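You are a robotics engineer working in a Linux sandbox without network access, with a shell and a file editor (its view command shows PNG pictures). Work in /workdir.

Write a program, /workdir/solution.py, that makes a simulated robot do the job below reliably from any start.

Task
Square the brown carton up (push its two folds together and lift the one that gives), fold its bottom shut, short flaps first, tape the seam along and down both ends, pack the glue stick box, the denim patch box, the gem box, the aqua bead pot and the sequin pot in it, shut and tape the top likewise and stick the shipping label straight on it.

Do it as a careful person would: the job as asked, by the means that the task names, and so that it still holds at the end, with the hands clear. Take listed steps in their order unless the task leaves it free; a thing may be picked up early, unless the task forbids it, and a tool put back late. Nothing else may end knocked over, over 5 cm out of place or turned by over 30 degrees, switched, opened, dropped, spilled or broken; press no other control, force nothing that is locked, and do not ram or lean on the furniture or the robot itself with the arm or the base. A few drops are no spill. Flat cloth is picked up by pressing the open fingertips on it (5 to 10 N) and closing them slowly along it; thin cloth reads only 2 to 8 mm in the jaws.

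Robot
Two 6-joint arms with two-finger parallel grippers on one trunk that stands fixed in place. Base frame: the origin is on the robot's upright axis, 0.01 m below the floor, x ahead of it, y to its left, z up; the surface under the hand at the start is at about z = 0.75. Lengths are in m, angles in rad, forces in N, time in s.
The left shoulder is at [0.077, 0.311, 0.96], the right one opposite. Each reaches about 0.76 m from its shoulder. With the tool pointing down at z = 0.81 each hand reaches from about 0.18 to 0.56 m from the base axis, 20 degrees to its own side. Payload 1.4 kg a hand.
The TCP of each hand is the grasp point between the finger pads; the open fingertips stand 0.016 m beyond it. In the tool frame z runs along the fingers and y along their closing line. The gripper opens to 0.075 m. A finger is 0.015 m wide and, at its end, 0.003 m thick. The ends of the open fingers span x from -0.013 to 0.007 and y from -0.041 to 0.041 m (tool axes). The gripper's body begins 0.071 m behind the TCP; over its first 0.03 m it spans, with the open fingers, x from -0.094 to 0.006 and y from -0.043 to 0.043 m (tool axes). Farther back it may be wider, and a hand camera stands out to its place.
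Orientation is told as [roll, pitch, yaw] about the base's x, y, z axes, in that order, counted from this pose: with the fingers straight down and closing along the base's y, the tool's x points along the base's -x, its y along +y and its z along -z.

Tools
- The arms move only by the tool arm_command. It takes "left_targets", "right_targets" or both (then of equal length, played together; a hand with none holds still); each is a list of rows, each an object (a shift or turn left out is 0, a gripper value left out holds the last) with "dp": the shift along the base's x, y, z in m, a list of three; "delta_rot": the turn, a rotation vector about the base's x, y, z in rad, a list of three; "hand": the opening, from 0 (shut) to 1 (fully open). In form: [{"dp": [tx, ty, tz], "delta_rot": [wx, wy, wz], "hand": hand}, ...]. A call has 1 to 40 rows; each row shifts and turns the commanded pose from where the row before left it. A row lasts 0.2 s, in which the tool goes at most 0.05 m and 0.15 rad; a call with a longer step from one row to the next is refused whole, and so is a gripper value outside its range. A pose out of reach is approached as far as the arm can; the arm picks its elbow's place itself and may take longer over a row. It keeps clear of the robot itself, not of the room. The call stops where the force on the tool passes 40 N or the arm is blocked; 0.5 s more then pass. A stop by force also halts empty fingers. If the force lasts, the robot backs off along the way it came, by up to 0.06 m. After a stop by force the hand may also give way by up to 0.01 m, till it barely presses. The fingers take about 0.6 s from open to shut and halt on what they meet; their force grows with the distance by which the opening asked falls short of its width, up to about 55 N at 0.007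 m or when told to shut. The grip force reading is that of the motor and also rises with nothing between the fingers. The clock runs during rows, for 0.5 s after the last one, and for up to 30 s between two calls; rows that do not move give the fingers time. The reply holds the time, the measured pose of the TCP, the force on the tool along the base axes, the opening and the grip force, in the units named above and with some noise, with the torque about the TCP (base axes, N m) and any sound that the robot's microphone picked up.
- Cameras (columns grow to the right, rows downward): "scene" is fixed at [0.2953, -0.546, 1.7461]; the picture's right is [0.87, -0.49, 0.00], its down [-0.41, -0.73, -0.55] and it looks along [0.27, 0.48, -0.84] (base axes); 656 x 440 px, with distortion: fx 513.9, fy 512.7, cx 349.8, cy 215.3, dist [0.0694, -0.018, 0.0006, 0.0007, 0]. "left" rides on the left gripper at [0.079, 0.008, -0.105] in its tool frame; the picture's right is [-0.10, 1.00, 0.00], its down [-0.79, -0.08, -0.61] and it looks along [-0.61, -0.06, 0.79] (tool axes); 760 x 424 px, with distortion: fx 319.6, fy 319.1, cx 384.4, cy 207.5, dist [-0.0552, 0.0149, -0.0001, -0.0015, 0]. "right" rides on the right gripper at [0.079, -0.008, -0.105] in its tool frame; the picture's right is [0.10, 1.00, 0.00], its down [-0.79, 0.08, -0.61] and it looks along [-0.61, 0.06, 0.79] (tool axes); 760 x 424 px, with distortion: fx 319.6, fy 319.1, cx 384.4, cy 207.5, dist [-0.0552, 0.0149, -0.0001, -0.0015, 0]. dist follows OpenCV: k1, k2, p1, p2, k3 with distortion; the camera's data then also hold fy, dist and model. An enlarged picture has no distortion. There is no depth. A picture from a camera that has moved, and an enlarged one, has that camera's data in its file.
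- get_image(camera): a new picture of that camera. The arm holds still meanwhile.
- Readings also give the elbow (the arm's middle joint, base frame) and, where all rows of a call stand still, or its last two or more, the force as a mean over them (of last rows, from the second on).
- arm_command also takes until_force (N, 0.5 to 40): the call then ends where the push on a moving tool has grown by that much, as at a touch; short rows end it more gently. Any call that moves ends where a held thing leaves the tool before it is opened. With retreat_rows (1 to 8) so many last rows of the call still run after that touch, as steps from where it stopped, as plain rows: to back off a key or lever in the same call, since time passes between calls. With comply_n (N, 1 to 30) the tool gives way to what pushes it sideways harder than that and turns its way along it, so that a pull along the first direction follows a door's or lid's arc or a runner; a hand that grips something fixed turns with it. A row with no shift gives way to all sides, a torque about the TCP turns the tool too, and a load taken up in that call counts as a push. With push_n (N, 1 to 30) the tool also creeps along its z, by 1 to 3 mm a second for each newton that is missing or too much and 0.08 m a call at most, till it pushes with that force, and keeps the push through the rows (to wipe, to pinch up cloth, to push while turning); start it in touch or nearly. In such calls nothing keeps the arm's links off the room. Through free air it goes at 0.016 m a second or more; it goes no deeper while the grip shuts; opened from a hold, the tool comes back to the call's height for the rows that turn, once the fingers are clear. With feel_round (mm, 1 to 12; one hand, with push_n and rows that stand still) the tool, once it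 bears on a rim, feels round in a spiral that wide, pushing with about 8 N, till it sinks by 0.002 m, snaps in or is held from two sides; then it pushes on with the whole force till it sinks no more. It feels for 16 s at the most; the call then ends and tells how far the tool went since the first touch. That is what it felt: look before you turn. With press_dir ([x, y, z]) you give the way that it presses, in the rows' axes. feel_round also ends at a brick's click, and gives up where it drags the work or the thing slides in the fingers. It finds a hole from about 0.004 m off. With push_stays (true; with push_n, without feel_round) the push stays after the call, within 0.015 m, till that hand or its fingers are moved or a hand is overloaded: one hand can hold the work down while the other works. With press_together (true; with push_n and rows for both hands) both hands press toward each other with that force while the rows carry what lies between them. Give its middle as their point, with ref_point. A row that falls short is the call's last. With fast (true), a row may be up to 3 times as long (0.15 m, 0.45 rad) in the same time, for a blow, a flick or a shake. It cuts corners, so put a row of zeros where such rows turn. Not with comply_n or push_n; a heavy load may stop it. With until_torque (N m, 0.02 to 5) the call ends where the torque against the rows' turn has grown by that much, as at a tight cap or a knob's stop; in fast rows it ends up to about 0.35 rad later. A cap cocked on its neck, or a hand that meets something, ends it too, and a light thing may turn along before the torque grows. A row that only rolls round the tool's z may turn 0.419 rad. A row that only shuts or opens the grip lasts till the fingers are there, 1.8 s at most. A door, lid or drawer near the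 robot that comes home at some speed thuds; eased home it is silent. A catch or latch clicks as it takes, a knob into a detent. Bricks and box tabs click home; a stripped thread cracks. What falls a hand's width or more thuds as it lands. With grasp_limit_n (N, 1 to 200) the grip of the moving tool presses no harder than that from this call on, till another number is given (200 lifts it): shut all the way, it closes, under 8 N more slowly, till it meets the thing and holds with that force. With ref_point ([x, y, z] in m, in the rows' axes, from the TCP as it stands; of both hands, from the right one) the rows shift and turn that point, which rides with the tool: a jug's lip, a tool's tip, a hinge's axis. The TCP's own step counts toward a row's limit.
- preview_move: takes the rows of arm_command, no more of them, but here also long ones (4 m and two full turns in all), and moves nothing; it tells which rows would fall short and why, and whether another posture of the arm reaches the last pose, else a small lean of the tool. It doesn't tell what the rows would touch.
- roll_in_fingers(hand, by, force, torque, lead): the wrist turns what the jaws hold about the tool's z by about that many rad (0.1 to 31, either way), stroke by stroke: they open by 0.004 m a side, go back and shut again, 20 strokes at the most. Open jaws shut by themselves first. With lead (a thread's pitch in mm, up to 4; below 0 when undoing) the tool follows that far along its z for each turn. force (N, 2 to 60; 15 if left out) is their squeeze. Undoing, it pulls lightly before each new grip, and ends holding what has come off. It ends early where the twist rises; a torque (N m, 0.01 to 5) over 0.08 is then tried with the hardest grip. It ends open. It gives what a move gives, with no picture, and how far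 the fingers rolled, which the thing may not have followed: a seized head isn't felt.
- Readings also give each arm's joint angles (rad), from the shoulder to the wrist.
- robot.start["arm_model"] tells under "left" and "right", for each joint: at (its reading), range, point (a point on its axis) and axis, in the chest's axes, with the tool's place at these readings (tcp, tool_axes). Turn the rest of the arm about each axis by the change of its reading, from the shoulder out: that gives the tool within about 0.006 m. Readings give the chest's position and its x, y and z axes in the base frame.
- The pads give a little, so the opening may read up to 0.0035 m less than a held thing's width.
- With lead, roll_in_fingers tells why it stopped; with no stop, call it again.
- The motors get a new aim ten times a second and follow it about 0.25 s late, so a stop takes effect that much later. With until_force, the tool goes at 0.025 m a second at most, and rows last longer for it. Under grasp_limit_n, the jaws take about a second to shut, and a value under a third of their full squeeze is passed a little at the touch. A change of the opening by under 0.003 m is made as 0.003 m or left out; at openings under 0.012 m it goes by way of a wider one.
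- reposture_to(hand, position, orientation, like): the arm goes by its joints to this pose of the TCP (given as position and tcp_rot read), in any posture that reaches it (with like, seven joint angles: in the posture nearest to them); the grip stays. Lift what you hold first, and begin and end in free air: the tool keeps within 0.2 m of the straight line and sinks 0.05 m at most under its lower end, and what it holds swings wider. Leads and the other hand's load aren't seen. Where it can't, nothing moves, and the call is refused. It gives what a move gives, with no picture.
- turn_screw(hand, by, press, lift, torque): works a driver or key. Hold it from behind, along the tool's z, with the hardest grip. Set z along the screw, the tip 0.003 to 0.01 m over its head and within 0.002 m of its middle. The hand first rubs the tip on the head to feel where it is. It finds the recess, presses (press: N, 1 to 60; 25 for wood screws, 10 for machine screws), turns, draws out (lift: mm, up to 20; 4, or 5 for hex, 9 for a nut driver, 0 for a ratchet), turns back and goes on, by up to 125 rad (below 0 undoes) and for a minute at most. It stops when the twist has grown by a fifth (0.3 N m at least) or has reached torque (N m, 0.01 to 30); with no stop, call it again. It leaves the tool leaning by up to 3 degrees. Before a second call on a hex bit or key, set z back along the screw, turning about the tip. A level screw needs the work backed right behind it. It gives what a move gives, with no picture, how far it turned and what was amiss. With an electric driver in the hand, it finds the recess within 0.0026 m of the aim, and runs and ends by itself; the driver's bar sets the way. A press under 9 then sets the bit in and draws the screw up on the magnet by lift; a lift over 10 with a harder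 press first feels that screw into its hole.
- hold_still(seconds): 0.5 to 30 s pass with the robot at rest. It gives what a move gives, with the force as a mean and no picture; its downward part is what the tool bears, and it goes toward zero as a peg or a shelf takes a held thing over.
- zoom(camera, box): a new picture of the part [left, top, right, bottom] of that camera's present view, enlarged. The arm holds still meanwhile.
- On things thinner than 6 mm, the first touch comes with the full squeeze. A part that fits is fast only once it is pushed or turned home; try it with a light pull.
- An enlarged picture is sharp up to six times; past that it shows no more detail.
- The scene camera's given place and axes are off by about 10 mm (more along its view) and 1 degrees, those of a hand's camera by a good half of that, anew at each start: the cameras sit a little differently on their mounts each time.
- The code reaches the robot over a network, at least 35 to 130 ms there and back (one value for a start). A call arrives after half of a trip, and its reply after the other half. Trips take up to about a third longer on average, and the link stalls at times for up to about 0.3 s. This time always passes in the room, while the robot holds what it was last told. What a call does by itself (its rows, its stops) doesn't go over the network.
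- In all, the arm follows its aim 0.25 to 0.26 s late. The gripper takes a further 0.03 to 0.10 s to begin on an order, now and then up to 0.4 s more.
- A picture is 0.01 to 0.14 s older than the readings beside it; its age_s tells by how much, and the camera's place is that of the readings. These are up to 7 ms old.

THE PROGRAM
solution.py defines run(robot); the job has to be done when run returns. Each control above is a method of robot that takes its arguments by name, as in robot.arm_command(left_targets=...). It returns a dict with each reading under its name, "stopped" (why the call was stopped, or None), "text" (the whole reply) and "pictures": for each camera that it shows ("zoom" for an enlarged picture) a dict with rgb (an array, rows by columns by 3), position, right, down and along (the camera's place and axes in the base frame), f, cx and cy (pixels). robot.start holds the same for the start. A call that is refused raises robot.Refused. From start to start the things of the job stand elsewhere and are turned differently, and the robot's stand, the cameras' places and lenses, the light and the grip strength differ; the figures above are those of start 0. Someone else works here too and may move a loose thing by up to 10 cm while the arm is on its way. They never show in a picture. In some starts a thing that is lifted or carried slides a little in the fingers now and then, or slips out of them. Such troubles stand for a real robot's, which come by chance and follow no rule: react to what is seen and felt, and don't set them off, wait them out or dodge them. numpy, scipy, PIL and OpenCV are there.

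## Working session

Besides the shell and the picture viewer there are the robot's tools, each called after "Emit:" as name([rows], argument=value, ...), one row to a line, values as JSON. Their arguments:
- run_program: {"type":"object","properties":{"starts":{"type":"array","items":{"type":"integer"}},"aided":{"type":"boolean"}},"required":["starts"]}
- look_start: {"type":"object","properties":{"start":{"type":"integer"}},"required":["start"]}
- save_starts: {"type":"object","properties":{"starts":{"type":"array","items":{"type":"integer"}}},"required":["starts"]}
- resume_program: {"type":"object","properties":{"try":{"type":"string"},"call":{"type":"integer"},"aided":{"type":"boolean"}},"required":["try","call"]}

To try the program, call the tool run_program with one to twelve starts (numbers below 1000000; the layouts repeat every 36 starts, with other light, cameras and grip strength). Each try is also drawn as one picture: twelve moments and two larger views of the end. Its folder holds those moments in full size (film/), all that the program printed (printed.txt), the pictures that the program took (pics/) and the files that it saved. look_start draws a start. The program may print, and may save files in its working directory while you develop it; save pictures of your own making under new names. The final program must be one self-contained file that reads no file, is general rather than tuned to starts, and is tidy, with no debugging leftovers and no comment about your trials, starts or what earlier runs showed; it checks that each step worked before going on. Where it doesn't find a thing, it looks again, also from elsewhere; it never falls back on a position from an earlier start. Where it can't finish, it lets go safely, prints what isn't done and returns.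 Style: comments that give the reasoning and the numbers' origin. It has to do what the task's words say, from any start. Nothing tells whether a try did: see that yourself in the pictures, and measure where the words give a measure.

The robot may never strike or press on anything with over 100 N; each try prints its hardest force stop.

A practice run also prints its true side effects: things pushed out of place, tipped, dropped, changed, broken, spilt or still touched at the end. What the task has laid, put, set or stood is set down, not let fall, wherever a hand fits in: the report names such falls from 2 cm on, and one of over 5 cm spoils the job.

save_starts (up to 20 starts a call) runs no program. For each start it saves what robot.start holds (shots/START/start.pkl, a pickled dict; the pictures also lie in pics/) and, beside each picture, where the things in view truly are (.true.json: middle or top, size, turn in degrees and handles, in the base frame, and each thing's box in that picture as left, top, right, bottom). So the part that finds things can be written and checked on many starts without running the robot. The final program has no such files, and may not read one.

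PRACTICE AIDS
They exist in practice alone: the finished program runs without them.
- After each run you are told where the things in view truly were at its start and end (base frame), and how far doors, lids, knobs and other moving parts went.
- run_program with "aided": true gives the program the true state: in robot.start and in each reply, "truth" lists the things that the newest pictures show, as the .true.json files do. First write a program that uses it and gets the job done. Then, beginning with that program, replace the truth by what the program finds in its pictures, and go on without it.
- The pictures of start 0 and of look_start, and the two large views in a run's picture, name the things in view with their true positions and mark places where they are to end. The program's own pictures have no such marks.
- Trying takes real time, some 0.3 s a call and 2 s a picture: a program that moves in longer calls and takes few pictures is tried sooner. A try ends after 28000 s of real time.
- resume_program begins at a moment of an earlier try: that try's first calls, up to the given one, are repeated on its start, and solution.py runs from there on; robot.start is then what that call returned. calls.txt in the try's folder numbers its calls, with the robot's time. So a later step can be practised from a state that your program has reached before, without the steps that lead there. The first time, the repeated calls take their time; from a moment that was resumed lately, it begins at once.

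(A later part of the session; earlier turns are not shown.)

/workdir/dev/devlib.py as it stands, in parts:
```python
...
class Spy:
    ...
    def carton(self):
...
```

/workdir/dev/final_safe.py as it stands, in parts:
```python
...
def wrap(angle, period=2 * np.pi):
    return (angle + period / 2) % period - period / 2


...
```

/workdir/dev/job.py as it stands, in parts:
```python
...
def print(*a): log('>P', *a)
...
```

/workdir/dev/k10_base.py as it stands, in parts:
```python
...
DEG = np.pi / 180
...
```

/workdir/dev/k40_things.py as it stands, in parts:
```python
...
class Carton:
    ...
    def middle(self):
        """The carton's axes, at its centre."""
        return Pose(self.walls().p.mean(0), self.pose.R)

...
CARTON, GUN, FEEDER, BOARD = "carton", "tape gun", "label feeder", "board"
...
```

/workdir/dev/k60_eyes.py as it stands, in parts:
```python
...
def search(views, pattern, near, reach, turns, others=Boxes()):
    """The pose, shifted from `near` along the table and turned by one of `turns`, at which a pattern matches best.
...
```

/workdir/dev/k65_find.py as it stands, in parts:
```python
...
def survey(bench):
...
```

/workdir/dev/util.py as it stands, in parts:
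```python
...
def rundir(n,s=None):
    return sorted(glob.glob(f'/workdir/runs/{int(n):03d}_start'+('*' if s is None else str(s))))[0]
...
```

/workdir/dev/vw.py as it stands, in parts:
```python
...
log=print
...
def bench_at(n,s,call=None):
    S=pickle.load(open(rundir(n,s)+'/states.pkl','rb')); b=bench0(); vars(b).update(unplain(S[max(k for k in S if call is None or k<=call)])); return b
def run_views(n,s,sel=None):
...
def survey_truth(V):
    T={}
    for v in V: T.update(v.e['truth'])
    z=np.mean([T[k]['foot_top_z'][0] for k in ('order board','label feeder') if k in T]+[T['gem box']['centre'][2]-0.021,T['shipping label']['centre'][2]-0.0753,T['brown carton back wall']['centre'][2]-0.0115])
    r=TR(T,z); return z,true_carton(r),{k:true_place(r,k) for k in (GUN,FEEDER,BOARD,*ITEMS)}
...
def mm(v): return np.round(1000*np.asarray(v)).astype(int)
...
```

```bash
cd /workdir && ls dev && ls runs | tail -8 && wc -l dev/k*.py && ls /tmp/*.py
```

```text
B
F
J
L
P
Q
R
S
T
X
Z
a.py
build.py
cal
devlib.py
dry.py
e1.py
ed.py
ends.py
ev.py
final.py
final_074.py
final_safe.py
job.py
k10_base.py
k20_arms.py
k30_plan.py
k40_things.py
k45_calib.py
k50_bench.py
k60_eyes.py
k65_find.py
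k70_carton.py
k75_flaps.py
k80_tape.py
k85_pack.py
k90_label.py
k95_main.py
lid.py
m.png
mont.py
names.py
off.py
old
set.py
sim.py
stubs.py
tapes.py
util.py
vw.py
074_start1023
074_start1026
074_start1029
074_start1032
074_start1035
074_start1038
074_start1041
077_start1008
   229 dev/k10_base.py
   158 dev/k20_arms.py
   223 dev/k30_plan.py
   113 dev/k40_things.py
   103 dev/k45_calib.py
   240 dev/k50_bench.py
   178 dev/k60_eyes.py
   273 dev/k65_find.py
   346 dev/k70_carton.py
   149 dev/k75_flaps.py
   202 dev/k80_tape.py
   175 dev/k85_pack.py
   164 dev/k90_label.py
   126 dev/k95_main.py
  2679 total
/tmp/a.py
/tmp/b.py
/tmp/c.py
/tmp/cache.py
/tmp/dz.py
/tmp/e.py
/tmp/e1.py
/tmp/e2.py
/tmp/e3.py
/tmp/e4.py
/tmp/e5.py
/tmp/f2.py
/tmp/f3.py
/tmp/f4.py
/tmp/f5.py
/tmp/f6.py
/tmp/g.py
/tmp/g2.py
/tmp/g3.py
/tmp/gq.py
/tmp/h.py
/tmp/l10.py
/tmp/l9.py
/tmp/lf.py
/tmp/m.py
/tmp/map.py
/tmp/mf.py
/tmp/p.py
/tmp/reg.py
/tmp/reg2.py
/tmp/sq.py
/tmp/t.py
/tmp/t1.py
/tmp/t10.py
/tmp/t11.py
/tmp/t2.py
/tmp/t3.py
/tmp/t4.py
/tmp/t5.py
/tmp/t6.py
/tmp/t7.py
/tmp/t8.py
/tmp/t9.py
/tmp/v.py
/tmp/w.py
/tmp/w2.py
/tmp/w3.py
/tmp/w4.py
```

```bash
cd /workdir && cat dev/k60_eyes.py && cat /tmp/reg2.py && cat /tmp/dz.py
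```

```text
# ----------------------------------------------------------------------------
# Finding things: colours tell where a thing roughly is, its outline where exactly
# ----------------------------------------------------------------------------
TABLE_RGB = vec(125, 160, 142)  # every camera is balanced so that the table top looks like this
HIDDEN, MIXED, DARK, WHITE, TABLETOP, GREEN, BROWN, ORANGE, YELLOW, RED, PINK, PURPLE, BLUE, GLARE = 2 ** np.arange(14)
# Ranges of hue (degrees), saturation and value.
COLOURS = {DARK: (0, 360, 0, 0.42, 0, 0.45), WHITE: (0, 360, 0, 0.14, 0.55, 9), TABLETOP: (115, 185, 0.12, 0.4, 0.22, 9),
           GREEN: (95, 180, 0.45, 1, 0.12, 9), BROWN: (17, 48, 0.18, 0.68, 0.15, 9), ORANGE: (19, 48, 0.68, 1, 0.15, 9),
           YELLOW: (42, 64, 0.45, 1, 0.3, 9), RED: (349, 376, 0.35, 1, 0.15, 9), PINK: (314, 349, 0.25, 1, 0.2, 9),
           PURPLE: (258, 314, 0.35, 1, 0.12, 9), BLUE: (195, 250, 0.42, 1, 0.12, 9)}
CARDBOARD, PALE = BROWN | ORANGE, WHITE | GLARE
PLAN_CELL = 0.005


def all_but(colours):
    return ~(colours | MIXED | HIDDEN | GLARE)


def sample(image, pixels, default):
    """What an image holds at some pixels; `default` outside it."""
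    column, row = np.moveaxis(np.rint(np.clip(pixels, -1, image.shape[1::-1])).astype(int), -1, 0)
    return np.pad(image, [(0, 1)] * 2 + [(0, 0)] * (image.ndim - 2), constant_values=default)[row, column]


def colours_at(image, pixels, wanted):
    """GLARE may be anything light, so it counts as hidden unless it is among the colours `wanted`."""
    seen = sample(image, pixels, HIDDEN)
    return np.where(seen & GLARE & ~wanted, HIDDEN, seen)


def white_balance(views, table):
    """Gains for a camera. The table top is the commonest colour among the less red half of what lies on it."""
    spots = vec(*grid(np.arange(0.33, 0.7, 0.025), np.arange(-0.6, 0.6, 0.025)), table)
    rgb = np.vstack([sample(view.rgb, view.project(spots), 0) for view in views])
    rgb = rgb[rgb.min(1) > 60]
    tint = np.log(rgb[:, ::2] / rgb[:, 1:2])
    alike = length(tint[tint[:, 0] < np.median(tint[:, 0])][::10, None] - tint) < 0.04
    level = np.median(rgb[alike[alike.sum(1).argmax()]], 0)
    return np.where(level > 250, TABLE_RGB[0] / level[0], TABLE_RGB / level)  # red is the last to be cut off


def silhouette(view, parts):
    """The pixels that convex parts cover, each given by its corners."""
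    mask = np.zeros(view.rgb.shape[:2], np.uint8)
    for corners in parts:
        ahead = (corners - view.pose.p) @ view.pose.R[:, 2] - 0.02
        i, j = grid(np.flatnonzero(ahead > 0), np.flatnonzero(ahead <= 0))
        cut = corners[i] + (corners[j] - corners[i]) * (ahead[i] / (ahead[i] - ahead[j]))[:, None]
        if ahead.max() > 0:
            cv2.fillConvexPoly(mask, cv2.convexHull(np.int32(8 * view.project(np.vstack([corners[ahead > 0], cut])))), 1, shift=3)
    return mask > 0


def name_colours(view, gain):
    """Give each pixel one of the COLOURS, or HIDDEN where it shows one of the arms."""
    hue, view.saturation, value = cv2.split(cv2.cvtColor(cv2.GaussianBlur(np.float32(view.rgb * gain / 255), (3, 3), 0.6), cv2.COLOR_RGB2HSV))
    view.colours = np.where(value < 0.15, DARK, MIXED)
    for colour, (h0, h1, s0, s1, v0, v1) in COLOURS.items():
        view.colours[((hue - h0) % 360 <= h1 - h0) & (view.saturation >= s0) & (view.saturation <= s1) & (value >= v0) & (value <= v1)] = colour
    # In a bright picture red is cut off, which turns wood and card pale yellow, and yellow greenish.
    bleached = (view.colours == MIXED) & (view.rgb[..., 0] > 245) & (np.abs(hue - 65) < 20) & (view.saturation > 0.04)
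    view.colours[bleached] = np.where(view.saturation[bleached] > 0.45, YELLOW, BROWN)
    if gain[1] < 0.7:  # so bright that even parts of the table come out white
        view.colours[view.rgb[..., 1:].min(2) > 244] = GLARE
    own, other = [np.column_stack(arm_balls(side, view.joints[side], view.openings[side])) for side in (view.side, OTHER[view.side])]
    balls, around = np.vstack([own[:2 * len(FINGER_BALLS) + 4], other]), unit(vec(*grid(*[(-1, 0, 1)] * 3)))
    view.colours[silhouette(view, balls[:, None, :3] + 1.25 * balls[:, None, 3:] * around)] = HIDDEN


def colours_beside(view, others):
    """A view's colours, with the boxes `others` blanked out."""
    return np.where(silhouette(view, Boxes(others.pose, others.half + 0.004).corners()), HIDDEN, view.colours)


def agreement(views, colours, points, wanted):
    """From 0 to 1: how far the views, the steep ones most, agree that the points show one of the `wanted` colours."""
    seen = np.array([colours_at(image, view.project(points), wanted) for view, image in zip(views, colours)])
    weight = (seen != HIDDEN) * np.array([0.1 + unit(view.pose.p - points)[..., 2] ** 4 for view in views])
    return (weight * (seen & wanted > 0)).sum(0) / (weight.sum(0) + 0.05)


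def search(views, pattern, near, reach, turns, others=Boxes()):
    """The pose, shifted from `near` along the table and turned by one of `turns`, at which a pattern matches best.

    A pattern lists groups of points, each with the colours that it should show.
    """
    colours, steps = [colours_beside(view, others) for view in views], np.arange(-reach, reach, PLAN_CELL)
    cells, scores = near.p + vec(steps[:, None], steps, 0), np.zeros((len(pattern), len(turns), len(steps), len(steps)), np.float32)
    for group, (points, wanted) in zip(scores, pattern):
        points = apply(near.R, points)
        size, levels = int(length(points[:, :2]).max() / PLAN_CELL) + 2, np.rint(points[:, 2] / 0.025)
        for level in np.unique(levels):
            layer = points[levels == level]
            shown = np.float32(agreement(views, colours, cells + layer[:, 2].mean() * EZ, wanted))
            for score, turn in zip(group, turns):
                stencil = np.zeros((2 * size + 1,) * 2, np.float32)
                np.add.at(stencil, tuple(size + np.rint(apply(rot(EZ, turn), layer).T[:2] / PLAN_CELL).astype(int)), 1 / len(points))
                score += cv2.filter2D(shown, -1, stencil, borderType=cv2.BORDER_CONSTANT)
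    turn, *cell = np.unravel_index(ndimage.gaussian_filter((scores + 0.05).prod(0), 0.7).argmax(), scores.shape[1:])
    return Pose(cells[tuple(cell)], rot(EZ, turns[turn]) @ near.R)


def outline(view, parts):
    """Points every few pixels along the outline of convex parts, as shares between two corners, and its outward normals."""
    pixels, (count, each, _) = view.project(parts), parts.shape
    hulls = [each * k + cv2.convexHull(np.float32(pixels[k]), returnPoints=False).ravel() for k in range(count)]
    first, second = np.concatenate(hulls), np.concatenate([np.roll(hull, -1) for hull in hulls])
    corners, pixels = parts.reshape(-1, 3), pixels.reshape(-1, 2)
    ahead = (corners - view.pose.p) @ view.pose.R[:, 2] > 0.02
    samples = np.minimum(length(pixels[second] - pixels[first]) / 6 + 0.6, 60).astype(int) * (ahead[first] & ahead[second])
    share = np.concatenate([(np.arange(n) + 0.5) / max(n, 1) for n in samples])[:, None]
    first, second = np.repeat(first, samples), np.repeat(second, samples)
    normal = unit(pixels[second] - pixels[first])[:, ::-1] * (1, -1)
    at = view.project(corners[first] * (1 - share) + corners[second] * share)
    keep = ~sample(silhouette(view, parts), at[:, None] + normal[:, None] * vec(2, 5)[:, None], True).any(1)
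    return first[keep], second[keep], share[keep], at[keep], normal[keep]


def fit_outline(views, model, spread, inside, outside, others=Boxes(), reaches=(20, 12, 7, 4, 4)):
    """The parameters for which the outline of the parts `model(parameters)` runs between `inside` and `outside` colours.

    Each is expected within about its `spread` of zero. Also returns the share of the outline in sight that fits.
    """
    colours, spread = [colours_beside(view, others) for view in views], np.asarray(spread, float)
    x = np.zeros(len(spread))
    for reach in reaches:  # pixels
        parts = np.array([model(x + step) for step in np.vstack([0 * x, 1e-3 * np.diag(spread)])])
        corners, steps = parts.reshape(len(parts), -1, 3), np.arange(-reach - 3, reach + 4)
        slopes, misses = [], []
        for view, image in zip(views, colours):
            first, second, share, at, normal = outline(view, parts[0])
            seen = colours_at(image, at[:, None] + normal[:, None] * steps[:, None], inside | outside)
            runs = [np.lib.stride_tricks.sliding_window_view(seen & wanted > 0, 3, 1).sum(-1) for wanted in (inside, outside)]
            edge = np.where(np.minimum(runs[0][:, :-4], runs[1][:, 4:]) >= 2, runs[0][:, :-4] + runs[1][:, 4:], -9)
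            nearest = (edge - np.abs(steps[3:-3]) / reach).argmax(1)[:, None] - reach
            vote = 4.0**edge * (np.abs(steps[3:-3] - nearest) <= 2)
            miss = np.where(edge.max(1) > 0, vote @ steps[3:-3] / vote.sum(1), 1e3)
            moved = dot(view.project(corners[1:, first] * (1 - share) + corners[1:, second] * share) - at, normal)
            in_sight = (seen[:, reach:reach + 7] != HIDDEN).all(1) | (miss < reach)
            slopes.append(1e3 * moved.T[in_sight])
            misses.append(miss[in_sight])
        slope, miss, step = np.vstack(slopes), np.concatenate(misses), 0 * x
        for tolerance in np.geomspace(reach, max(reach / 4, 1.5), 5):
            # Neighbouring points err alike, so about ten of them count as one.
            weighted = slope.T * 0.1 / (1 + ((miss - slope @ step) / tolerance) ** 2) ** 2
            step = np.linalg.solve(weighted @ slope + np.eye(len(x)), weighted @ miss - x / spread)
        x = x + step * spread
    return x, (np.abs(miss - slope @ step) < 3).sum() / (len(miss) + 10)


def fit_place(views, parts, near, inside, outside, others=Boxes(), height=0.0003):
    """The pose of a rigid thing that stands on a level surface, which is known within `height`, and how well it fits."""
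    def place(x):
        return near.shifted(x[:3]).turned(x[3] * EZ)

    x, quality = fit_outline(views, lambda x: place(x) @ parts, (0.02, 0.02, height, 0.2), inside, outside, others)
    return place(x), quality


def ring(radius, z):
    angles = np.arange(24) * 15 * DEG
    return vec(radius * np.cos(angles), radius * np.sin(angles), np.reshape(z, (-1, 1))).reshape(-1, 3)


def border(long, wide, z):
    square = ring(1, 0)[:, :2]
    return vec(*(square / np.abs(square).max(1, keepdims=True) * (long / 2, wide / 2)).T, z)


def patch(long, wide, z):
    return vec(*grid(np.linspace(-long, long, 9) / 2, np.linspace(-wide, wide, 7) / 2), z)


def convex(*parts):
    """Convex parts, with their corners repeated so that all have equally many."""
    return np.array([np.resize(part, (max(map(len, parts)), 3)) for part in parts])
exec(open('/workdir/dev/vw.py').read())
import re
for rs in sys.argv[1:]:
    n,s=rs.split(':'); s=int(s)
    call=int(re.search(r'> STEP 1 #(\d+)',open(rundir(n,s)+'/log.txt').read()).group(1))
    V=run_views(n,s,lambda e:e['n']<=call)[:28]; b=bench_at(n,s,call); old=dict(b.places); t=time.time()
    calibrate=lambda b:(V,np.zeros((0,3))); map_table=lambda *a:None
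    try: survey(b); print(rs,[int(mm(length(b.places[k].p-old[k].p))) for k in old],round(time.time()-t),end='; ',flush=True)
    except Exception as e: print(rs,'FAIL',list(b.places),repr(e)[:60])
exec(open('/workdir/dev/vw.py').read())
PAL[GLARE]=(255,220,255)
def dazzle(V,gains,f=1.9,name=True):
    for v in V:
        if v.side!=LEFT: continue
        if not hasattr(v,'raw'): v.raw=v.rgb
        v.rgb=np.uint8(np.clip(v.raw*gains[LEFT]/vec(0.828,0.909,0.953)*f,0,254))
        if name: name_colours(v,np.full(3,max(.49,.828/f)))
```

```bash
cd /workdir && cat dev/k65_find.py
```

```text
# ----------------------------------------------------------------------------
# Finding the things of the job
# ----------------------------------------------------------------------------
ITEM_COLOURS = dict(zip(ITEMS, (GREEN, PURPLE, PINK | RED, BLUE, YELLOW)))


def look_of_item(name):
    """Upright, a box is told by the white field on it and a pot by its white lid."""
    (long, wide, high), colour = ITEM_SIZES[name], ITEM_COLOURS[ITEM_OF[name]]
    parts, pattern = SHAPES[name].corners(), [(patch(0.7 * long, 0.4 * wide, high), colour)]
    if "pot" in name and name.endswith(ON_ITS_SIDE):
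        parts = convex(Pose(high / 2 * EZ, rot(EX, np.pi / 2)) @ ring(long / 2 - 0.001, (-wide / 2, wide / 2)))
    elif "pot" in name:
        parts = convex(ring(long / 2, vec(0, 0.008) + (high - 0.008) * (name in ITEMS)), ring(long / 2 - 0.002, (0, high)))
        if name in ITEMS:
            pattern = [(patch(long / 2, long / 2, high), PALE), (ring(long / 4, 0.004), colour)]
    elif name in ITEMS:
        rim = colour | CARDBOARD * (colour == YELLOW)  # from afar a thin yellow rim blurs into the board
        return (convex(border(0.88 * long, 0.58 * wide, high)), PALE, all_but(PALE),
                [(border(long - 0.005, wide - 0.008, high), rim), (patch(0.8 * long, 0.4 * wide, high), PALE)])
    return parts, colour | WHITE | DARK, CARDBOARD | TABLETOP, pattern


# What each thing looks like: its telling parts, the colours inside and outside their outline, and a pattern to search for.
# From afar the glue stick box's thin yellow rim blurs into the board, so it is sought last.
LOOKS = {
    GUN: (convex(ring(0.037, 0.052), GUN_HANDLE.corners()[0]), RED, all_but(RED),
          [(ring(0.022, 0.052), RED), (ring(0.046, 0.052), CARDBOARD), (GUN_HANDLE.pose @ patch(0.11, 0.008, 0), RED)]),
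    FEEDER: (convex(LABEL_ON_FEEDER @ LABEL_CORNERS), PALE, DARK | TABLETOP | BLUE,
             [(LABEL_ON_FEEDER @ border(0.1, 0.062, 0), PALE), (border(0.11, 0.11, 0.01), DARK | BLUE),
              (border(0.085, 0.094, 0.075)[np.r_[-7:8]], DARK | BLUE)]),
    BOARD: (BOARD_SHAPE.corners(), CARDBOARD, TABLETOP,
            [(border(0.28, 0.17, 0.004), BROWN), (border(0.28, 0.17, 0.004), all_but(TABLETOP)), (border(0.32, 0.21, 0.004), TABLETOP)]),
    **{name: look_of_item(name) for name in ITEM_SIZES}}
GOOD_FIT = 0.45


def lacks_colour(name, views, place):
    """Printed matter has white fields like a box, but not its colour, which covers 6 % of a box or more."""
    if "box" not in name:
        return False
    seen = np.concatenate([view.colours[silhouette(view, SHAPES[name].at(place).corners())] for view in views])
    return (seen & ITEM_COLOURS[ITEM_OF[name]] > 0).sum() < 0.01 * (seen != HIDDEN).sum()


def sight(bench, name, views, near, reach=None):
    """Where and how well the views show a thing, if at all: about at the pose `near`, or within `reach` of that point."""
    parts, inside, outside, pattern = LOOKS[name]
    others = bench.carton.boxes() + bench.things(set(bench.places) - {name, BOARD})
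    for _ in range(3 if reach else 1):
        place = search(views, pattern, planar(*near[:2], bench.table + 0.004, 0), reach, np.arange(-180, 180, 10) * DEG, others) if reach else near
        foot = vec(*place.p[:2], bench.table)
        on_board = name in ITEM_SIZES and bench.things([BOARD]).distance(foot) < 0.001
        place, quality = fit_place(views, parts, Pose(foot + on_board * BOARD_HEIGHT * EZ, place.R), inside, outside, others)
        # From close by much of a thing is in shade, so less is asked where it only has to be confirmed.
        confirmed = not reach and length(place.p - near.p) < 0.006 and quality > 0.25
        if confirmed or quality > GOOD_FIT and not lacks_colour(name, views, place):
            return place, quality
        others += SHAPES[name].at(place)  # something that only looks like it
    return None, 0


def locate(bench, names, views, near, reach=None):
    """Note the place of the one among `names` that the views show best. Returns whether they show any."""
    name, place, quality = max(((name, *sight(bench, name, views, near, reach)) for name in names), key=lambda fit: fit[2])
    if quality:
        bench.places[name] = place
    return quality > 0


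def locate_flat_carton(bench, views, height):
    """The same for the flat carton, which also tells the table's height if that is known only within `height`."""
    flat, long, wide = Carton(Pose((0, SHORT / 2, CARD))), 2 * (HINGE[0] + FLAP), LONG + SHORT
    pattern = [(patch(long - 0.03, wide - 0.03, 0.008), BROWN), (border(long + 0.03, wide + 0.03, 0), TABLETOP)]
    others = bench.things(bench.places)
    place = search(views, pattern, Pose((0.5, 0, bench.table)), 0.5, np.arange(-90, 90, 5) * DEG, others)
    place, quality = fit_place(views, flat.boxes().corners(), place, CARDBOARD, TABLETOP, others, height)
    if quality > GOOD_FIT:
        bench.table, bench.carton = place.p[2], flat.changed(place @ flat.pose)
    return quality > GOOD_FIT


def map_table(bench, views, features):
    """The table's front edge, and boxes round all else that is on it."""
    known = bench.carton.boxes() + bench.things(bench.places)
    colours = [colours_beside(view, known) for view in views]
    cells = vec(np.arange(0.1, 0.9, 0.01)[:, None], np.arange(-0.8, 0.8, 0.01), bench.table)
    bare, covered = [agreement(views, colours, cells, wanted) for wanted in (TABLETOP, all_but(TABLETOP))]
    # The edge is the line behind which most of the bare table lies, and least else.
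    edges = planar(*grid(np.arange(0.1, 0.4, 0.005), [0], [bench.table], np.arange(-15, 16) * DEG))
    bench.edge = max(edges, key=lambda edge: (bare - covered)[:35][(edge.inv() @ cells[:35])[..., 0] > 0].sum())
    taken = ndimage.binary_opening((bare < 0.1) & (covered > 0.3) & ((bench.edge.inv() @ cells)[..., 0] > 0.02), np.ones((3, 3)))
    # Cloth lies up to 0.09 high. What is taller shows by its features.
    tall = features[(features[:, 2] > bench.table + 0.06) & (length(features - (0.6, 0, bench.table)) < 0.8) & (features[:, 0] > 0.4)]
    points = np.vstack([cells[taken] + 0.05 * EZ, tall[(length(tall[:, None] - tall) < 0.05).sum(1) > 4]])
    # What is white all along the table's end is a wall.
    white = cells[0, (agreement(views, colours, cells, WHITE | DARK)[25:55] > 0.6).mean(0) > 0.5, 1]
    walls = Boxes.spanning(*[(0, 1.2, *sorted((beyond[np.abs(beyond).argmin()], 2 * beyond[0])), 0, 2)
                             for beyond in (white[white > 0.55], white[white < -0.55]) if len(beyond) > 3])
    points = points[((known + walls).distance(points * (1, 1, 0) + bench.table * EZ) > 0.02) & (points[:, 0] < 0.9)]
    block = np.unique(np.floor((points[:, 1:] - (0, bench.table)) / 0.1), axis=0, return_inverse=True)[1].ravel()
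    parts = [points[block == k] for k in np.unique(block)]
    bench.clutter = walls + Boxes.spanning(*[np.c_[part.min(0) - (0.005, 0.01, 0.05), part.max(0) + (0.02, 0.01, 0.04)]
                                             for part in parts if length(part[:, :2]).min() < 0.87])


def survey(bench):
    def is_found(name):
        """The items are sought on their board first."""
        return BOARD in bench.places and locate(bench, [name], views, bench.places[BOARD].p, 0.2) or locate(bench, [name], views, (0.5, 0), 0.7)

    views, features = calibrate(bench)
    bench.gains = {side: white_balance(views[SIDES.index(side)::2], bench.table) for side in SIDES}
    for view in views:
        name_colours(view, bench.gains[view.side])
    for turn in (15 * DEG, -15 * DEG, None):
        bench.places, missing = {}, CARTON
        if locate_flat_carton(bench, views, 0.02):
            missing = " and the ".join(name for name in (GUN, FEEDER, BOARD, *ITEMS) if not is_found(name))
        if not missing:
            return map_table(bench, views, features)
        require(turn, f"the {missing} can't be seen")
        for q in SURVEY[1:7]:
            bench.travel({side: tool_pose(side, q + (turn, 0, 0, 0, 0, turn)) for side in SIDES})
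            views += bench.views()


# Directions from which the hands look at something: first these, and if that isn't enough, the next.
VIEWPOINTS = [{side: vec(x, -MIRROR[side] * y, 1) for side in SIDES} for x, y in ((-0.5, 0.7), (-0.6, 0.15), (0, 1.2))]


def look_about(bench, near, eyes, reach):
    """Views of the table about a point, by the hands that needn't go farther than half the `reach` to the other side."""
    return bench.look(vec(*near[:2], bench.table), {side: eyes[side] for side in SIDES if MIRROR[side] * near[1] < reach / 2}, 0.36)


def find(bench, name, *spots):
    """Look for a thing, first near some spots and then all over the table."""
    views = []
    for (eyes, reach), near in itertools.product(zip(VIEWPOINTS, (0.2, 0.4, 0.7)), spots):
        views += look_about(bench, near, eyes, reach)
        if locate(bench, [name], views, near, reach):
            return
    if name in ITEM_OF:  # it may have tipped over, so it counts as lost
        del bench.places[name]
        bench.last_ways.setdefault(ITEM_OF[name], (spots[0], spots[-1]))
    raise Failed(f"the {name} can't be seen")


def beside_carton(bench):
    """What may be mistaken for cardboard or hide it: the other things, the hands' loads and the wooden floor."""
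    floor = Boxes.spanning((-0.5, 0, -1, 1, -0.01, 0)).at(bench.edge)
    loads = [SHAPES[name].at(bench.arms.pose(side) @ pose) for side, (name, pose, _) in bench.held.items()]
    return sum(loads, bench.things(bench.places) + floor)


def fit_carton(bench, views, guess, leeway=1.0, colours=CARDBOARD):
    """The carton as the views show it, starting from a guess, and how well that fits."""
    def state(x):
        carton = guess.sheared(guess.corner + x[3])
        return Carton(carton.pose.turned(x[2] * EZ, guess.middle.p).shifted(vec(*x[:2], 0)), carton.corner, guess.flaps + free * x[4:].reshape(2, 4))

    # Flaps that are turned in keep the carton square. Those that it rests on and those that are shut stay as they are.
    shear = 0.3 if guess.flaps.max() < 40 * DEG else 0.03
    free = (guess.flaps < vec(89.5, 60, 89.5, 60) * DEG) & np.array([[guess.up != TOP], [guess.up != BOTTOM]]) & (not guess.is_flat)
    x, quality = fit_outline(views, lambda x: state(x).boxes().corners(), np.r_[leeway * vec(0.03, 0.03, 0.25, shear), [0.15 * leeway**0.5] * 8],
                             colours, all_but(colours) | GLARE, beside_carton(bench), (30, 20, 12, 7, 4, 4)[2 * (leeway < 1):])
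    return state(x), quality


def measure_short_flaps(views, carton):
    """The open carton with its upper short flaps where their free edges show most contrast; folded in, they are no part of its outline."""
    end, angles, half = carton.up, np.arange(-80, 126, 2) * DEG, SHORT / 2 - 0.003
    rim = np.vstack([vec(FLAP, half * np.linspace(-0.85, 0.85, 20), 0), vec(*grid(np.linspace(0.03, FLAP - 0.008, 7), (-half, half)), 0)])
    out = 0.006 * np.where(rim[:, :1] == FLAP, EX, np.sign(rim) * EY)
    for wall in 2 * SHORT_WALLS:
        frames = carton.flap_frames()[end, wall] @ Pose(R=rot(-EY, angles - carton.flaps[end, wall]))
        points, others, score = frames[:, None, None] @ np.array([rim - out, rim + out]), carton.boxes()[np.arange(12) != 4 + 4 * end + wall], 0
        for view in views:
            pixels = view.project(points)
            shade = np.log(sample(cv2.blur(view.rgb, (3, 3)), pixels, 0) + 15.0)
            colours = sample(view.colours, pixels, HIDDEN)
            contrast = np.minimum(np.abs(shade[:, 0] - shade[:, 1]).max(-1) / 0.3, 1) * (colours[:, 0] & (CARDBOARD | MIXED) > 0)
            in_sight = (colours != HIDDEN).all(1) & ~others.hide(view.pose.p, points[:, 0])
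            score += (in_sight * np.clip(length(pixels[:, 0] - pixels[:, 1]) / 4 - 0.5, 0, 1) * (contrast - 0.4)).sum(1)
        score = ndimage.gaussian_filter1d(score, 1.5) - 3 * np.minimum(np.abs(angles - carton.flaps[end, wall]), 1)
        carton = carton.changed(flaps={(end, wall): angles[score.argmax()]})
    return carton


def tape_shows(views, carton):
    """Whether the seam is, all along, of a deeper colour than the card beside it (by 0.2 to 0.4 if taped) and, unlike a gap, as bright."""
    x = np.linspace(-0.1, 0.1, 11)[:, None]
    (tint, light), (card_tint, card_light) = [
        np.transpose([np.median(sample(np.dstack([view.saturation, view.rgb[..., 0]]), view.project(points), unseen), 1) for view in views])
        for y, unseen in ((0.013, 0), (0.06, 1)) for points in [carton.lid @ vec(x, y * vec(-1, -0.7, 0.7, 1), 0)]]
    return ((tint > card_tint + 0.13) & (light > 0.85 * card_light)).any(1).all()


def measure_long_flaps(bench, views, carton):
    """The standing carton's fit, or one with quite other angles of the upper long flaps if that is clearly better."""
    best = fit_carton(bench, views, carton, 0.3)
    if carton.flaps[carton.up, SHORT_WALLS].min() > 60 * DEG and tape_shows(views, best[0]):
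        return fit_carton(bench, views, best[0].changed(flaps={carton.up: np.pi / 2}), 0.3)
    for wall in LONG_WALLS:
        other = max((fit_carton(bench, views, best[0].changed(flaps={(carton.up, wall): angle * DEG}), 0.3)
                     for angle in (-50, -25, 0, 25, 50, 70, 90)), key=lambda fit: fit[1])
        best = other if other[1] > best[1] + 0.045 else best
    return best


def seek_carton(bench, views, guess):
    """Fits for a carton that is about as guessed, but may be anywhere near, turned, and sheared while it is open."""
    foot = Pose(vec(*guess.middle.p[:2], bench.table))
    for shape in [guess] + [guess.sheared(60 * DEG)] * int(guess.flaps.max() < 40 * DEG and guess.corner > 70 * DEG):
        pattern = [(0.97 * (shape.boxes().balls(0.025)[:, :3] - foot.p), CARDBOARD)]
        place = search(views, pattern, foot, 0.35, np.arange(-90, 90, 10) * DEG, beside_carton(bench))
        for turn in np.arange(0, 180, 30) * DEG:
            yield fit_carton(bench, views, shape.changed(Pose(place.p, rot(EZ, wrap(place.yaw + turn, np.pi))) @ foot.inv() @ shape.pose))


def find_carton(bench, *other_guesses):
    """Look at the carton. If it isn't as expected, it may be as one of the other guesses; a second look has to confirm that."""
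    views, guesses = [], (bench.carton, *other_guesses)
    for eyes in VIEWPOINTS:
        views += bench.look(bench.carton.middle.p, {side: eyes[side] for side in SIDES if side not in bench.held}, 0.42)
        carton, quality = fit_carton(bench, views, bench.carton)
        if quality < 0.72:
            other = max((fit for guess in guesses for fit in seek_carton(bench, views, guess)), key=lambda fit: fit[1])
            carton, quality = other if other[1] > quality + 0.03 else (carton, quality)
        if carton.up is not None:
            carton, quality = measure_long_flaps(bench, views, carton)
        if carton.is_open:
            carton, quality = fit_carton(bench, views, measure_short_flaps(views, carton), 0.3)
        as_expected = (carton.middle.gap(bench.carton.middle) < (0.04, 0.35)).all()
        if quality > 0.4:
            bench.carton = carton
        if quality > 0.6 and (as_expected or eyes is VIEWPOINTS[-1]):
            return views
    raise Failed("the carton can't be made out")


def has_moved(bench, name, sides):
    """Look from where the hands are whether a thing is still in its place, and find it again if not."""
    views = bench.views(*sides)
    if name == CARTON:
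        # From so near little of the outline shows, much of it in shade, so another place counts only if it fits clearly better.
        (_, staying), (seen, moving) = [fit_carton(bench, views, bench.carton, leeway, CARDBOARD | DARK) for leeway in (0.06, 1)]
        if staying > 0.45 and (moving < staying + 0.05 or (bench.carton.middle.gap(seen.middle) < (0.012, 0.1)).all()):
            return False
        find_carton(bench)
        return True
    before = bench.places[name]
    if not locate(bench, [name], views, before):
        find(bench, name, before.p)
        return True
    return (before.gap(bench.places[name]) > (0.004, 0.06)).any()


def approach(bench, name, what, make_plans, opening):
    """Choose a plan and bring the hands to its start; anew if the thing has been moved by the time they are there."""
    scores = []
    for look_again in (True, True, False):
        plans = make_plans()
        scores.append(min(score for score, _ in plans))
        require(scores[-1] < scores[0] + 4, f"the {name} has got to where it is hard to reach")
        plan, *details = bench.decide(what, plans)
        bench.travel({side: REST[side] for side in SIDES if side not in plan})
        bench.travel(step_of(plan, 0), opening if isinstance(opening, dict) else dict.fromkeys(plan, opening))
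        if not (look_again and has_moved(bench, name, [side for side in plan if side not in bench.held])):
            return plan, *details
```

```bash
cd /workdir && cat dev/vw.py && cat dev/J && tail -5 runs/077_start1008/log.txt | cut -c1-200
```

```text
exec(open('/workdir/dev/off.py').read())
import time
_src=open('/workdir/dev/devlib.py').read()
exec(_src[_src.index('def true_flat'):_src.index('OFFSETS =')]); exec(_src[_src.index('def plain'):_src.index('class DevBench')])
log=print
class TR:
    def __init__(s,truth,table): s.truth=truth; s.seen=set(truth); s.table=table
def bench_at(n,s,call=None):
    S=pickle.load(open(rundir(n,s)+'/states.pkl','rb')); b=bench0(); vars(b).update(unplain(S[max(k for k in S if call is None or k<=call)])); return b
def run_views(n,s,sel=None):
    d=rundir(n,s); L=pickle.load(open(d+'/views.pkl','rb')); H=hist(n,s); b=bench_at(n,s)
    shots=[h for h in H if h['call'] in('get_image','zoom')]
    fs=sorted(glob.glob(d+'/pics/*.png'),key=lambda f:int(os.path.basename(f).split('_')[0]))[-len(shots):]
    F={h['n']:(f,h) for h,f in zip(shots,fs)}; V=[]
    off=H[-1]['offset']; ROOT_SHIFT.update(H[-1].get('root',{}))
    if int(n)==59:
        E,b.features=pickle.load(open(f'/workdir/dev/cal/cal{s}.pkl','rb')); off={}
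        for k,x in zip(SIDES,E): off[k],b.mount_errors[k],ROOT_SHIFT[k]=x[:6],nudge(x[6:12]),x[12:]
    run_views.bench=b
    for e in L:
        if sel and not sel(e): continue
        f,h=F[e['n']]; k=e['side']
        v=View(loadpic(f),k,{m:q+off[m]-h['offset'][m] for m,q in((k,e['q']),(OTHER[k],e['other']))},e['opening'],b.mounts[k]@b.mount_errors[k]); v.e=e; v.file=f; V.append(v)
    return V
def survey_truth(V):
    T={}
    for v in V: T.update(v.e['truth'])
    z=np.mean([T[k]['foot_top_z'][0] for k in ('order board','label feeder') if k in T]+[T['gem box']['centre'][2]-0.021,T['shipping label']['centre'][2]-0.0753,T['brown carton back wall']['centre'][2]-0.0115])
    r=TR(T,z); return z,true_carton(r),{k:true_place(r,k) for k in (GUN,FEEDER,BOARD,*ITEMS)}
def draw(v,boxes,col=(255,0,255),im=None,k=1):
    im=v.rgb.copy() if im is None else im
    for c in v.project(boxes.corners()):
        for i in range(8):
            for j in (1,2,4):
                if not i&j and np.abs(c[[i,i|j]]).max()<5000: cv2.line(im,*[tuple(np.int32(((c[m]+.5)*k-.5)*16)) for m in (i,i|j)],col,1,cv2.LINE_AA,4)
    return im
def ortho(V,frame,x,y,res,pick='median'):
    P=frame@vec(np.arange(*x,res)[::-1,None],np.arange(*y,res)[None,::-1],0); out=[]
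    for v in V:
        px=v.project(P).astype(np.float32); im=cv2.remap(v.rgb,px,None,cv2.INTER_LINEAR).astype(np.float32)
        u,w=px[...,0],px[...,1]; ok=(u>1)&(u<758)&(w>1)&(w<400)&(w<165+1.5*np.abs(u-385))&(unit(v.pose.p-P)@frame.R[:,2]>0.6); im[~ok]=np.nan; out.append(im)
    import warnings; warnings.simplefilter('ignore')
    return np.nan_to_num(np.nanmedian(out,0)).astype(np.uint8)
def colour_views(V,gain=None,z=0.74):
    gain=gain or {k:white_balance([v for v in V if v.side==k][:14],z) for k in SIDES}
    for v in V: name_colours(v,gain[v.side])
    return gain
def draw_parts(v,parts,im=None,k=1,col=(255,0,255)):
    im=cv2.resize(v.rgb,None,fx=k,fy=k) if im is None else im
    for p in outline(v,parts)[3]: cv2.circle(im,tuple(np.int32(((p+.5)*k-.5)*16)),14,col,-1,cv2.LINE_AA,4)
    return im
PAL={HIDDEN:(0,0,0),MIXED:(0,255,255),DARK:(70,70,70),WHITE:(255,255,255),TABLETOP:(120,170,140),GREEN:(0,200,0),BROWN:(160,110,60),ORANGE:(255,130,0),YELLOW:(255,255,0),RED:(255,0,0),PINK:(255,120,200),PURPLE:(140,0,200),BLUE:(0,60,255)}
def painted(v):
    im=np.zeros_like(v.rgb)
    for k,c in PAL.items(): im[v.colours==k]=c
    return im
def crop(im,px,w=120,h=90,k=2):
    u,t=np.int32(px); u=np.clip(u,w//2,im.shape[1]-w//2); t=np.clip(t,h//2,im.shape[0]-h//2)
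    return cv2.resize(im[t-h//2:t+h//2,u-w//2:u+w//2],None,fx=k,fy=k,interpolation=cv2.INTER_NEAREST)
def trace(n,s,a,z):
    "yields call number, true carton (in my frame), true-ish hand poses"
    H=hist(n,s); b=bench_at(n,s,a); c=b.carton.changed(b.carton.pose.shifted(-b.off))
    for h in H:
        if not a<=h['n']<=z or 'left_position' not in h: continue
        JOINT_ZERO.update(h['offset']); ROOT_SHIFT.update(h['root'])
        A=object.__new__(Arms); A.reply=h; A.sent={k:Pose(*v) for k,v in h['sent'].items()}
        T={t['name']:t for t in h.get('truth') or []}
        if sum(k.startswith('brown carton') for k in T)>=4: c=true_carton(TR(T,b.table),c)
        yield h,c.changed(c.pose.shifted(b.off)),{k:A.pose(k) for k in SIDES}
def mm(v): return np.round(1000*np.asarray(v)).astype(int)
class StillArms:
    def __init__(s,v): s.v=v
    def pose(s,k): return tool_pose(k,s.v.joints[k])
def events(n,s,kind):
    "yields event, bench at that time, its coloured views"
    E=pickle.load(open(rundir(n,s)+'/events.pkl','rb')); L=pickle.load(open(rundir(n,s)+'/views.pkl','rb'))
    for e in E:
        if e['kind']!=kind: continue
        def load(e=e):
            ns={x['n'] for x in L[e['views'][0]:e['views'][1]]}; V=run_views(n,s,lambda x:x['n'] in ns)
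            b=bench0(); vars(b).update(unplain(e['state'])); colour_views(V,b.gains); b.arms=StillArms(V[-1]); return b,V
        yield unplain({k:v for k,v in e.items() if k!='state'}),load
def planning(b):
    b.arms=FakeArms(); b.arms.push={k:ZERO for k in SIDES}; b.arms.berth=0; b.arms.point={k:TIP for k in SIDES}; b.arms.burden={k:(ZERO,ZERO) for k in SIDES}; return b
def state_at(n,s,call):
    "bench as at the last event up to that call"
    e=[e for e in pickle.load(open(rundir(n,s)+'/events.pkl','rb')) if e['n']<=call][-1]; b=planning(bench0()); vars(b).update(unplain(e['state']))
    if e['kind']=='carton': b.carton=unplain(e['got'])
    return b
#!/bin/bash
# J "python settings" start [run call]
cd /workdir; echo "$1" > dev/set.py; python3 dev/build.py job.py,set.py $2 $3 $4 && python3 dev/names.py
#142 arm_ t=259.8 | L[0.269 0.459 1.019] e[-1 -1 -1] r[0 0 0] F[ 2 -2 -4] w10.0
#143 arm_ t=260.9 | R[ 0.332 -0.179  1.112] e[-1  1  0] r[0 0 0] F[0 1 0] w10.0
#144 arm_ t=264.5 | R[ 0.268 -0.457  1.02 ] e[-2  3  0] r[1 0 0] F[ 0  3 -5] w10.0
> GAVE UP 0
real time 309
```

```bash
cd /workdir && cat > /tmp/s1.py <<'E'
exec(open('/workdir/dev/vw.py').read())
VV=run_views(77,1008); b=bench_at(77,1008); print(len(VV), b.table)
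z,tc,tp=survey_truth(VV[:28]); print(z)
class B(type(b)):
    pass
more=iter(VV[28:])
b.travel=lambda *a,**k:None
b.views=lambda *a:[next(more),next(more)]
calibrate=lambda b:(list(VV[:28]),b.features if hasattr(b,'features') else np.zeros((0,3)))
t=time.time()
try:
    survey(b); print('ok', 52-len(list(more)))
except Exception as e: print('FAIL',repr(e))
print(b.gains,b.table,time.time()-t)
for k in b.places: print(k,mm(b.places[k].p-tp[k].p), round(wrap(b.places[k].yaw-tp[k].yaw,np.pi)/DEG))
print(mm(b.carton.middle.p-tc.middle.p), len(b.clutter.half), b.edge.p, b.edge.yaw)
E
python3 /tmp/s1.py & (python3 /tmp/reg2.py 073:101 073:100 073:112 073:131; echo) ; wait; ls runs | grep '^07[23]' | tr '\n' ' '
```

```text
073:101 [0, 0, 0, 0, 0, 0, 0, 1] 5; 52 0.7304276937436621
0.7378399999999999
FAIL AttributeError("'View' object has no attribute 'colours'")
{'left': array([0.492, 0.492, 0.492]), 'right': array([0.839, 0.92 , 0.963])} 0.7295335194849147 9.649016380310059
[-6  1 -8] 2 [0. 0. 0.] 0.0
073:100 [0, 0, 0, 0, 0, 0, 0, 0] 5; 073:112 [0, 54, 0, 0, 0, 0, 1, 0] 5; 073:131 [0, 0, 0, 0, 0, 0, 1, 1] 5; 
072_start37 072_start43 072_start45 072_start50 072_start56 072_start57 072_start60 072_start63 072_start66 072_start67 072_start69 072_start71 073_start100 073_start101 073_start103 073_start104 073_start106 073_start112 073_start113 073_start117 073_start119 073_start125 073_start130 073_start131 
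```

```bash
cd /workdir && sed -i 's/^b.views=lambda.*/def _v(*a):\n    W=[next(more),next(more)]; colour_views(W,b.gains); return W\nb.views=_v/' /tmp/s1.py && cat > /tmp/s2.py <<'E'
exec(open('/workdir/dev/vw.py').read())
import re
for rs in sys.argv[1:]:
    n,s=rs.split(':'); s=int(s)
    call=int(re.search(r'> STEP 1 #(\d+)',open(rundir(n,s)+'/log.txt').read()).group(1))
    V=run_views(n,s,lambda e:e['n']<=call)[:28]; b=bench_at(n,s,call); old=dict(b.places); t=time.time()
    calibrate=lambda b:(V,np.zeros((0,3))); map_table=lambda *a:None
    z,tc,tp=survey_truth(V)
    survey(b)
    print(mm(b.places[FEEDER].p),b.places[FEEDER].yaw/DEG,mm(old[FEEDER].p),old[FEEDER].yaw/DEG,mm(tp[FEEDER].p),tp[FEEDER].yaw/DEG)
E
python3 /tmp/s1.py & python3 /tmp/s2.py 073:112; wait
```

```text
[ 725 -415  731] 172.27434442265428 [ 778 -423  730] -7.250216595350656 [ 787 -431  739] -9.0
52 0.7304276937436621
0.7378399999999999
FAIL Failed("the denim patch box can't be seen")
{'left': array([0.492, 0.492, 0.492]), 'right': array([0.839, 0.92 , 0.963])} 0.7305266774729957 28.765102863311768
tape gun [-3  3 -7] 0
label feeder [-11   5  -7] -1
board [-5  3 -7] -1
aqua bead pot [-8 -1 -8] 69
sequin pot [-7 -1 -7] 79
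gem box [-8  2 -8] -1
glue stick box [-4  4 -7] -1
[-7  4 -7] 2 [0. 0. 0.] 0.0
```

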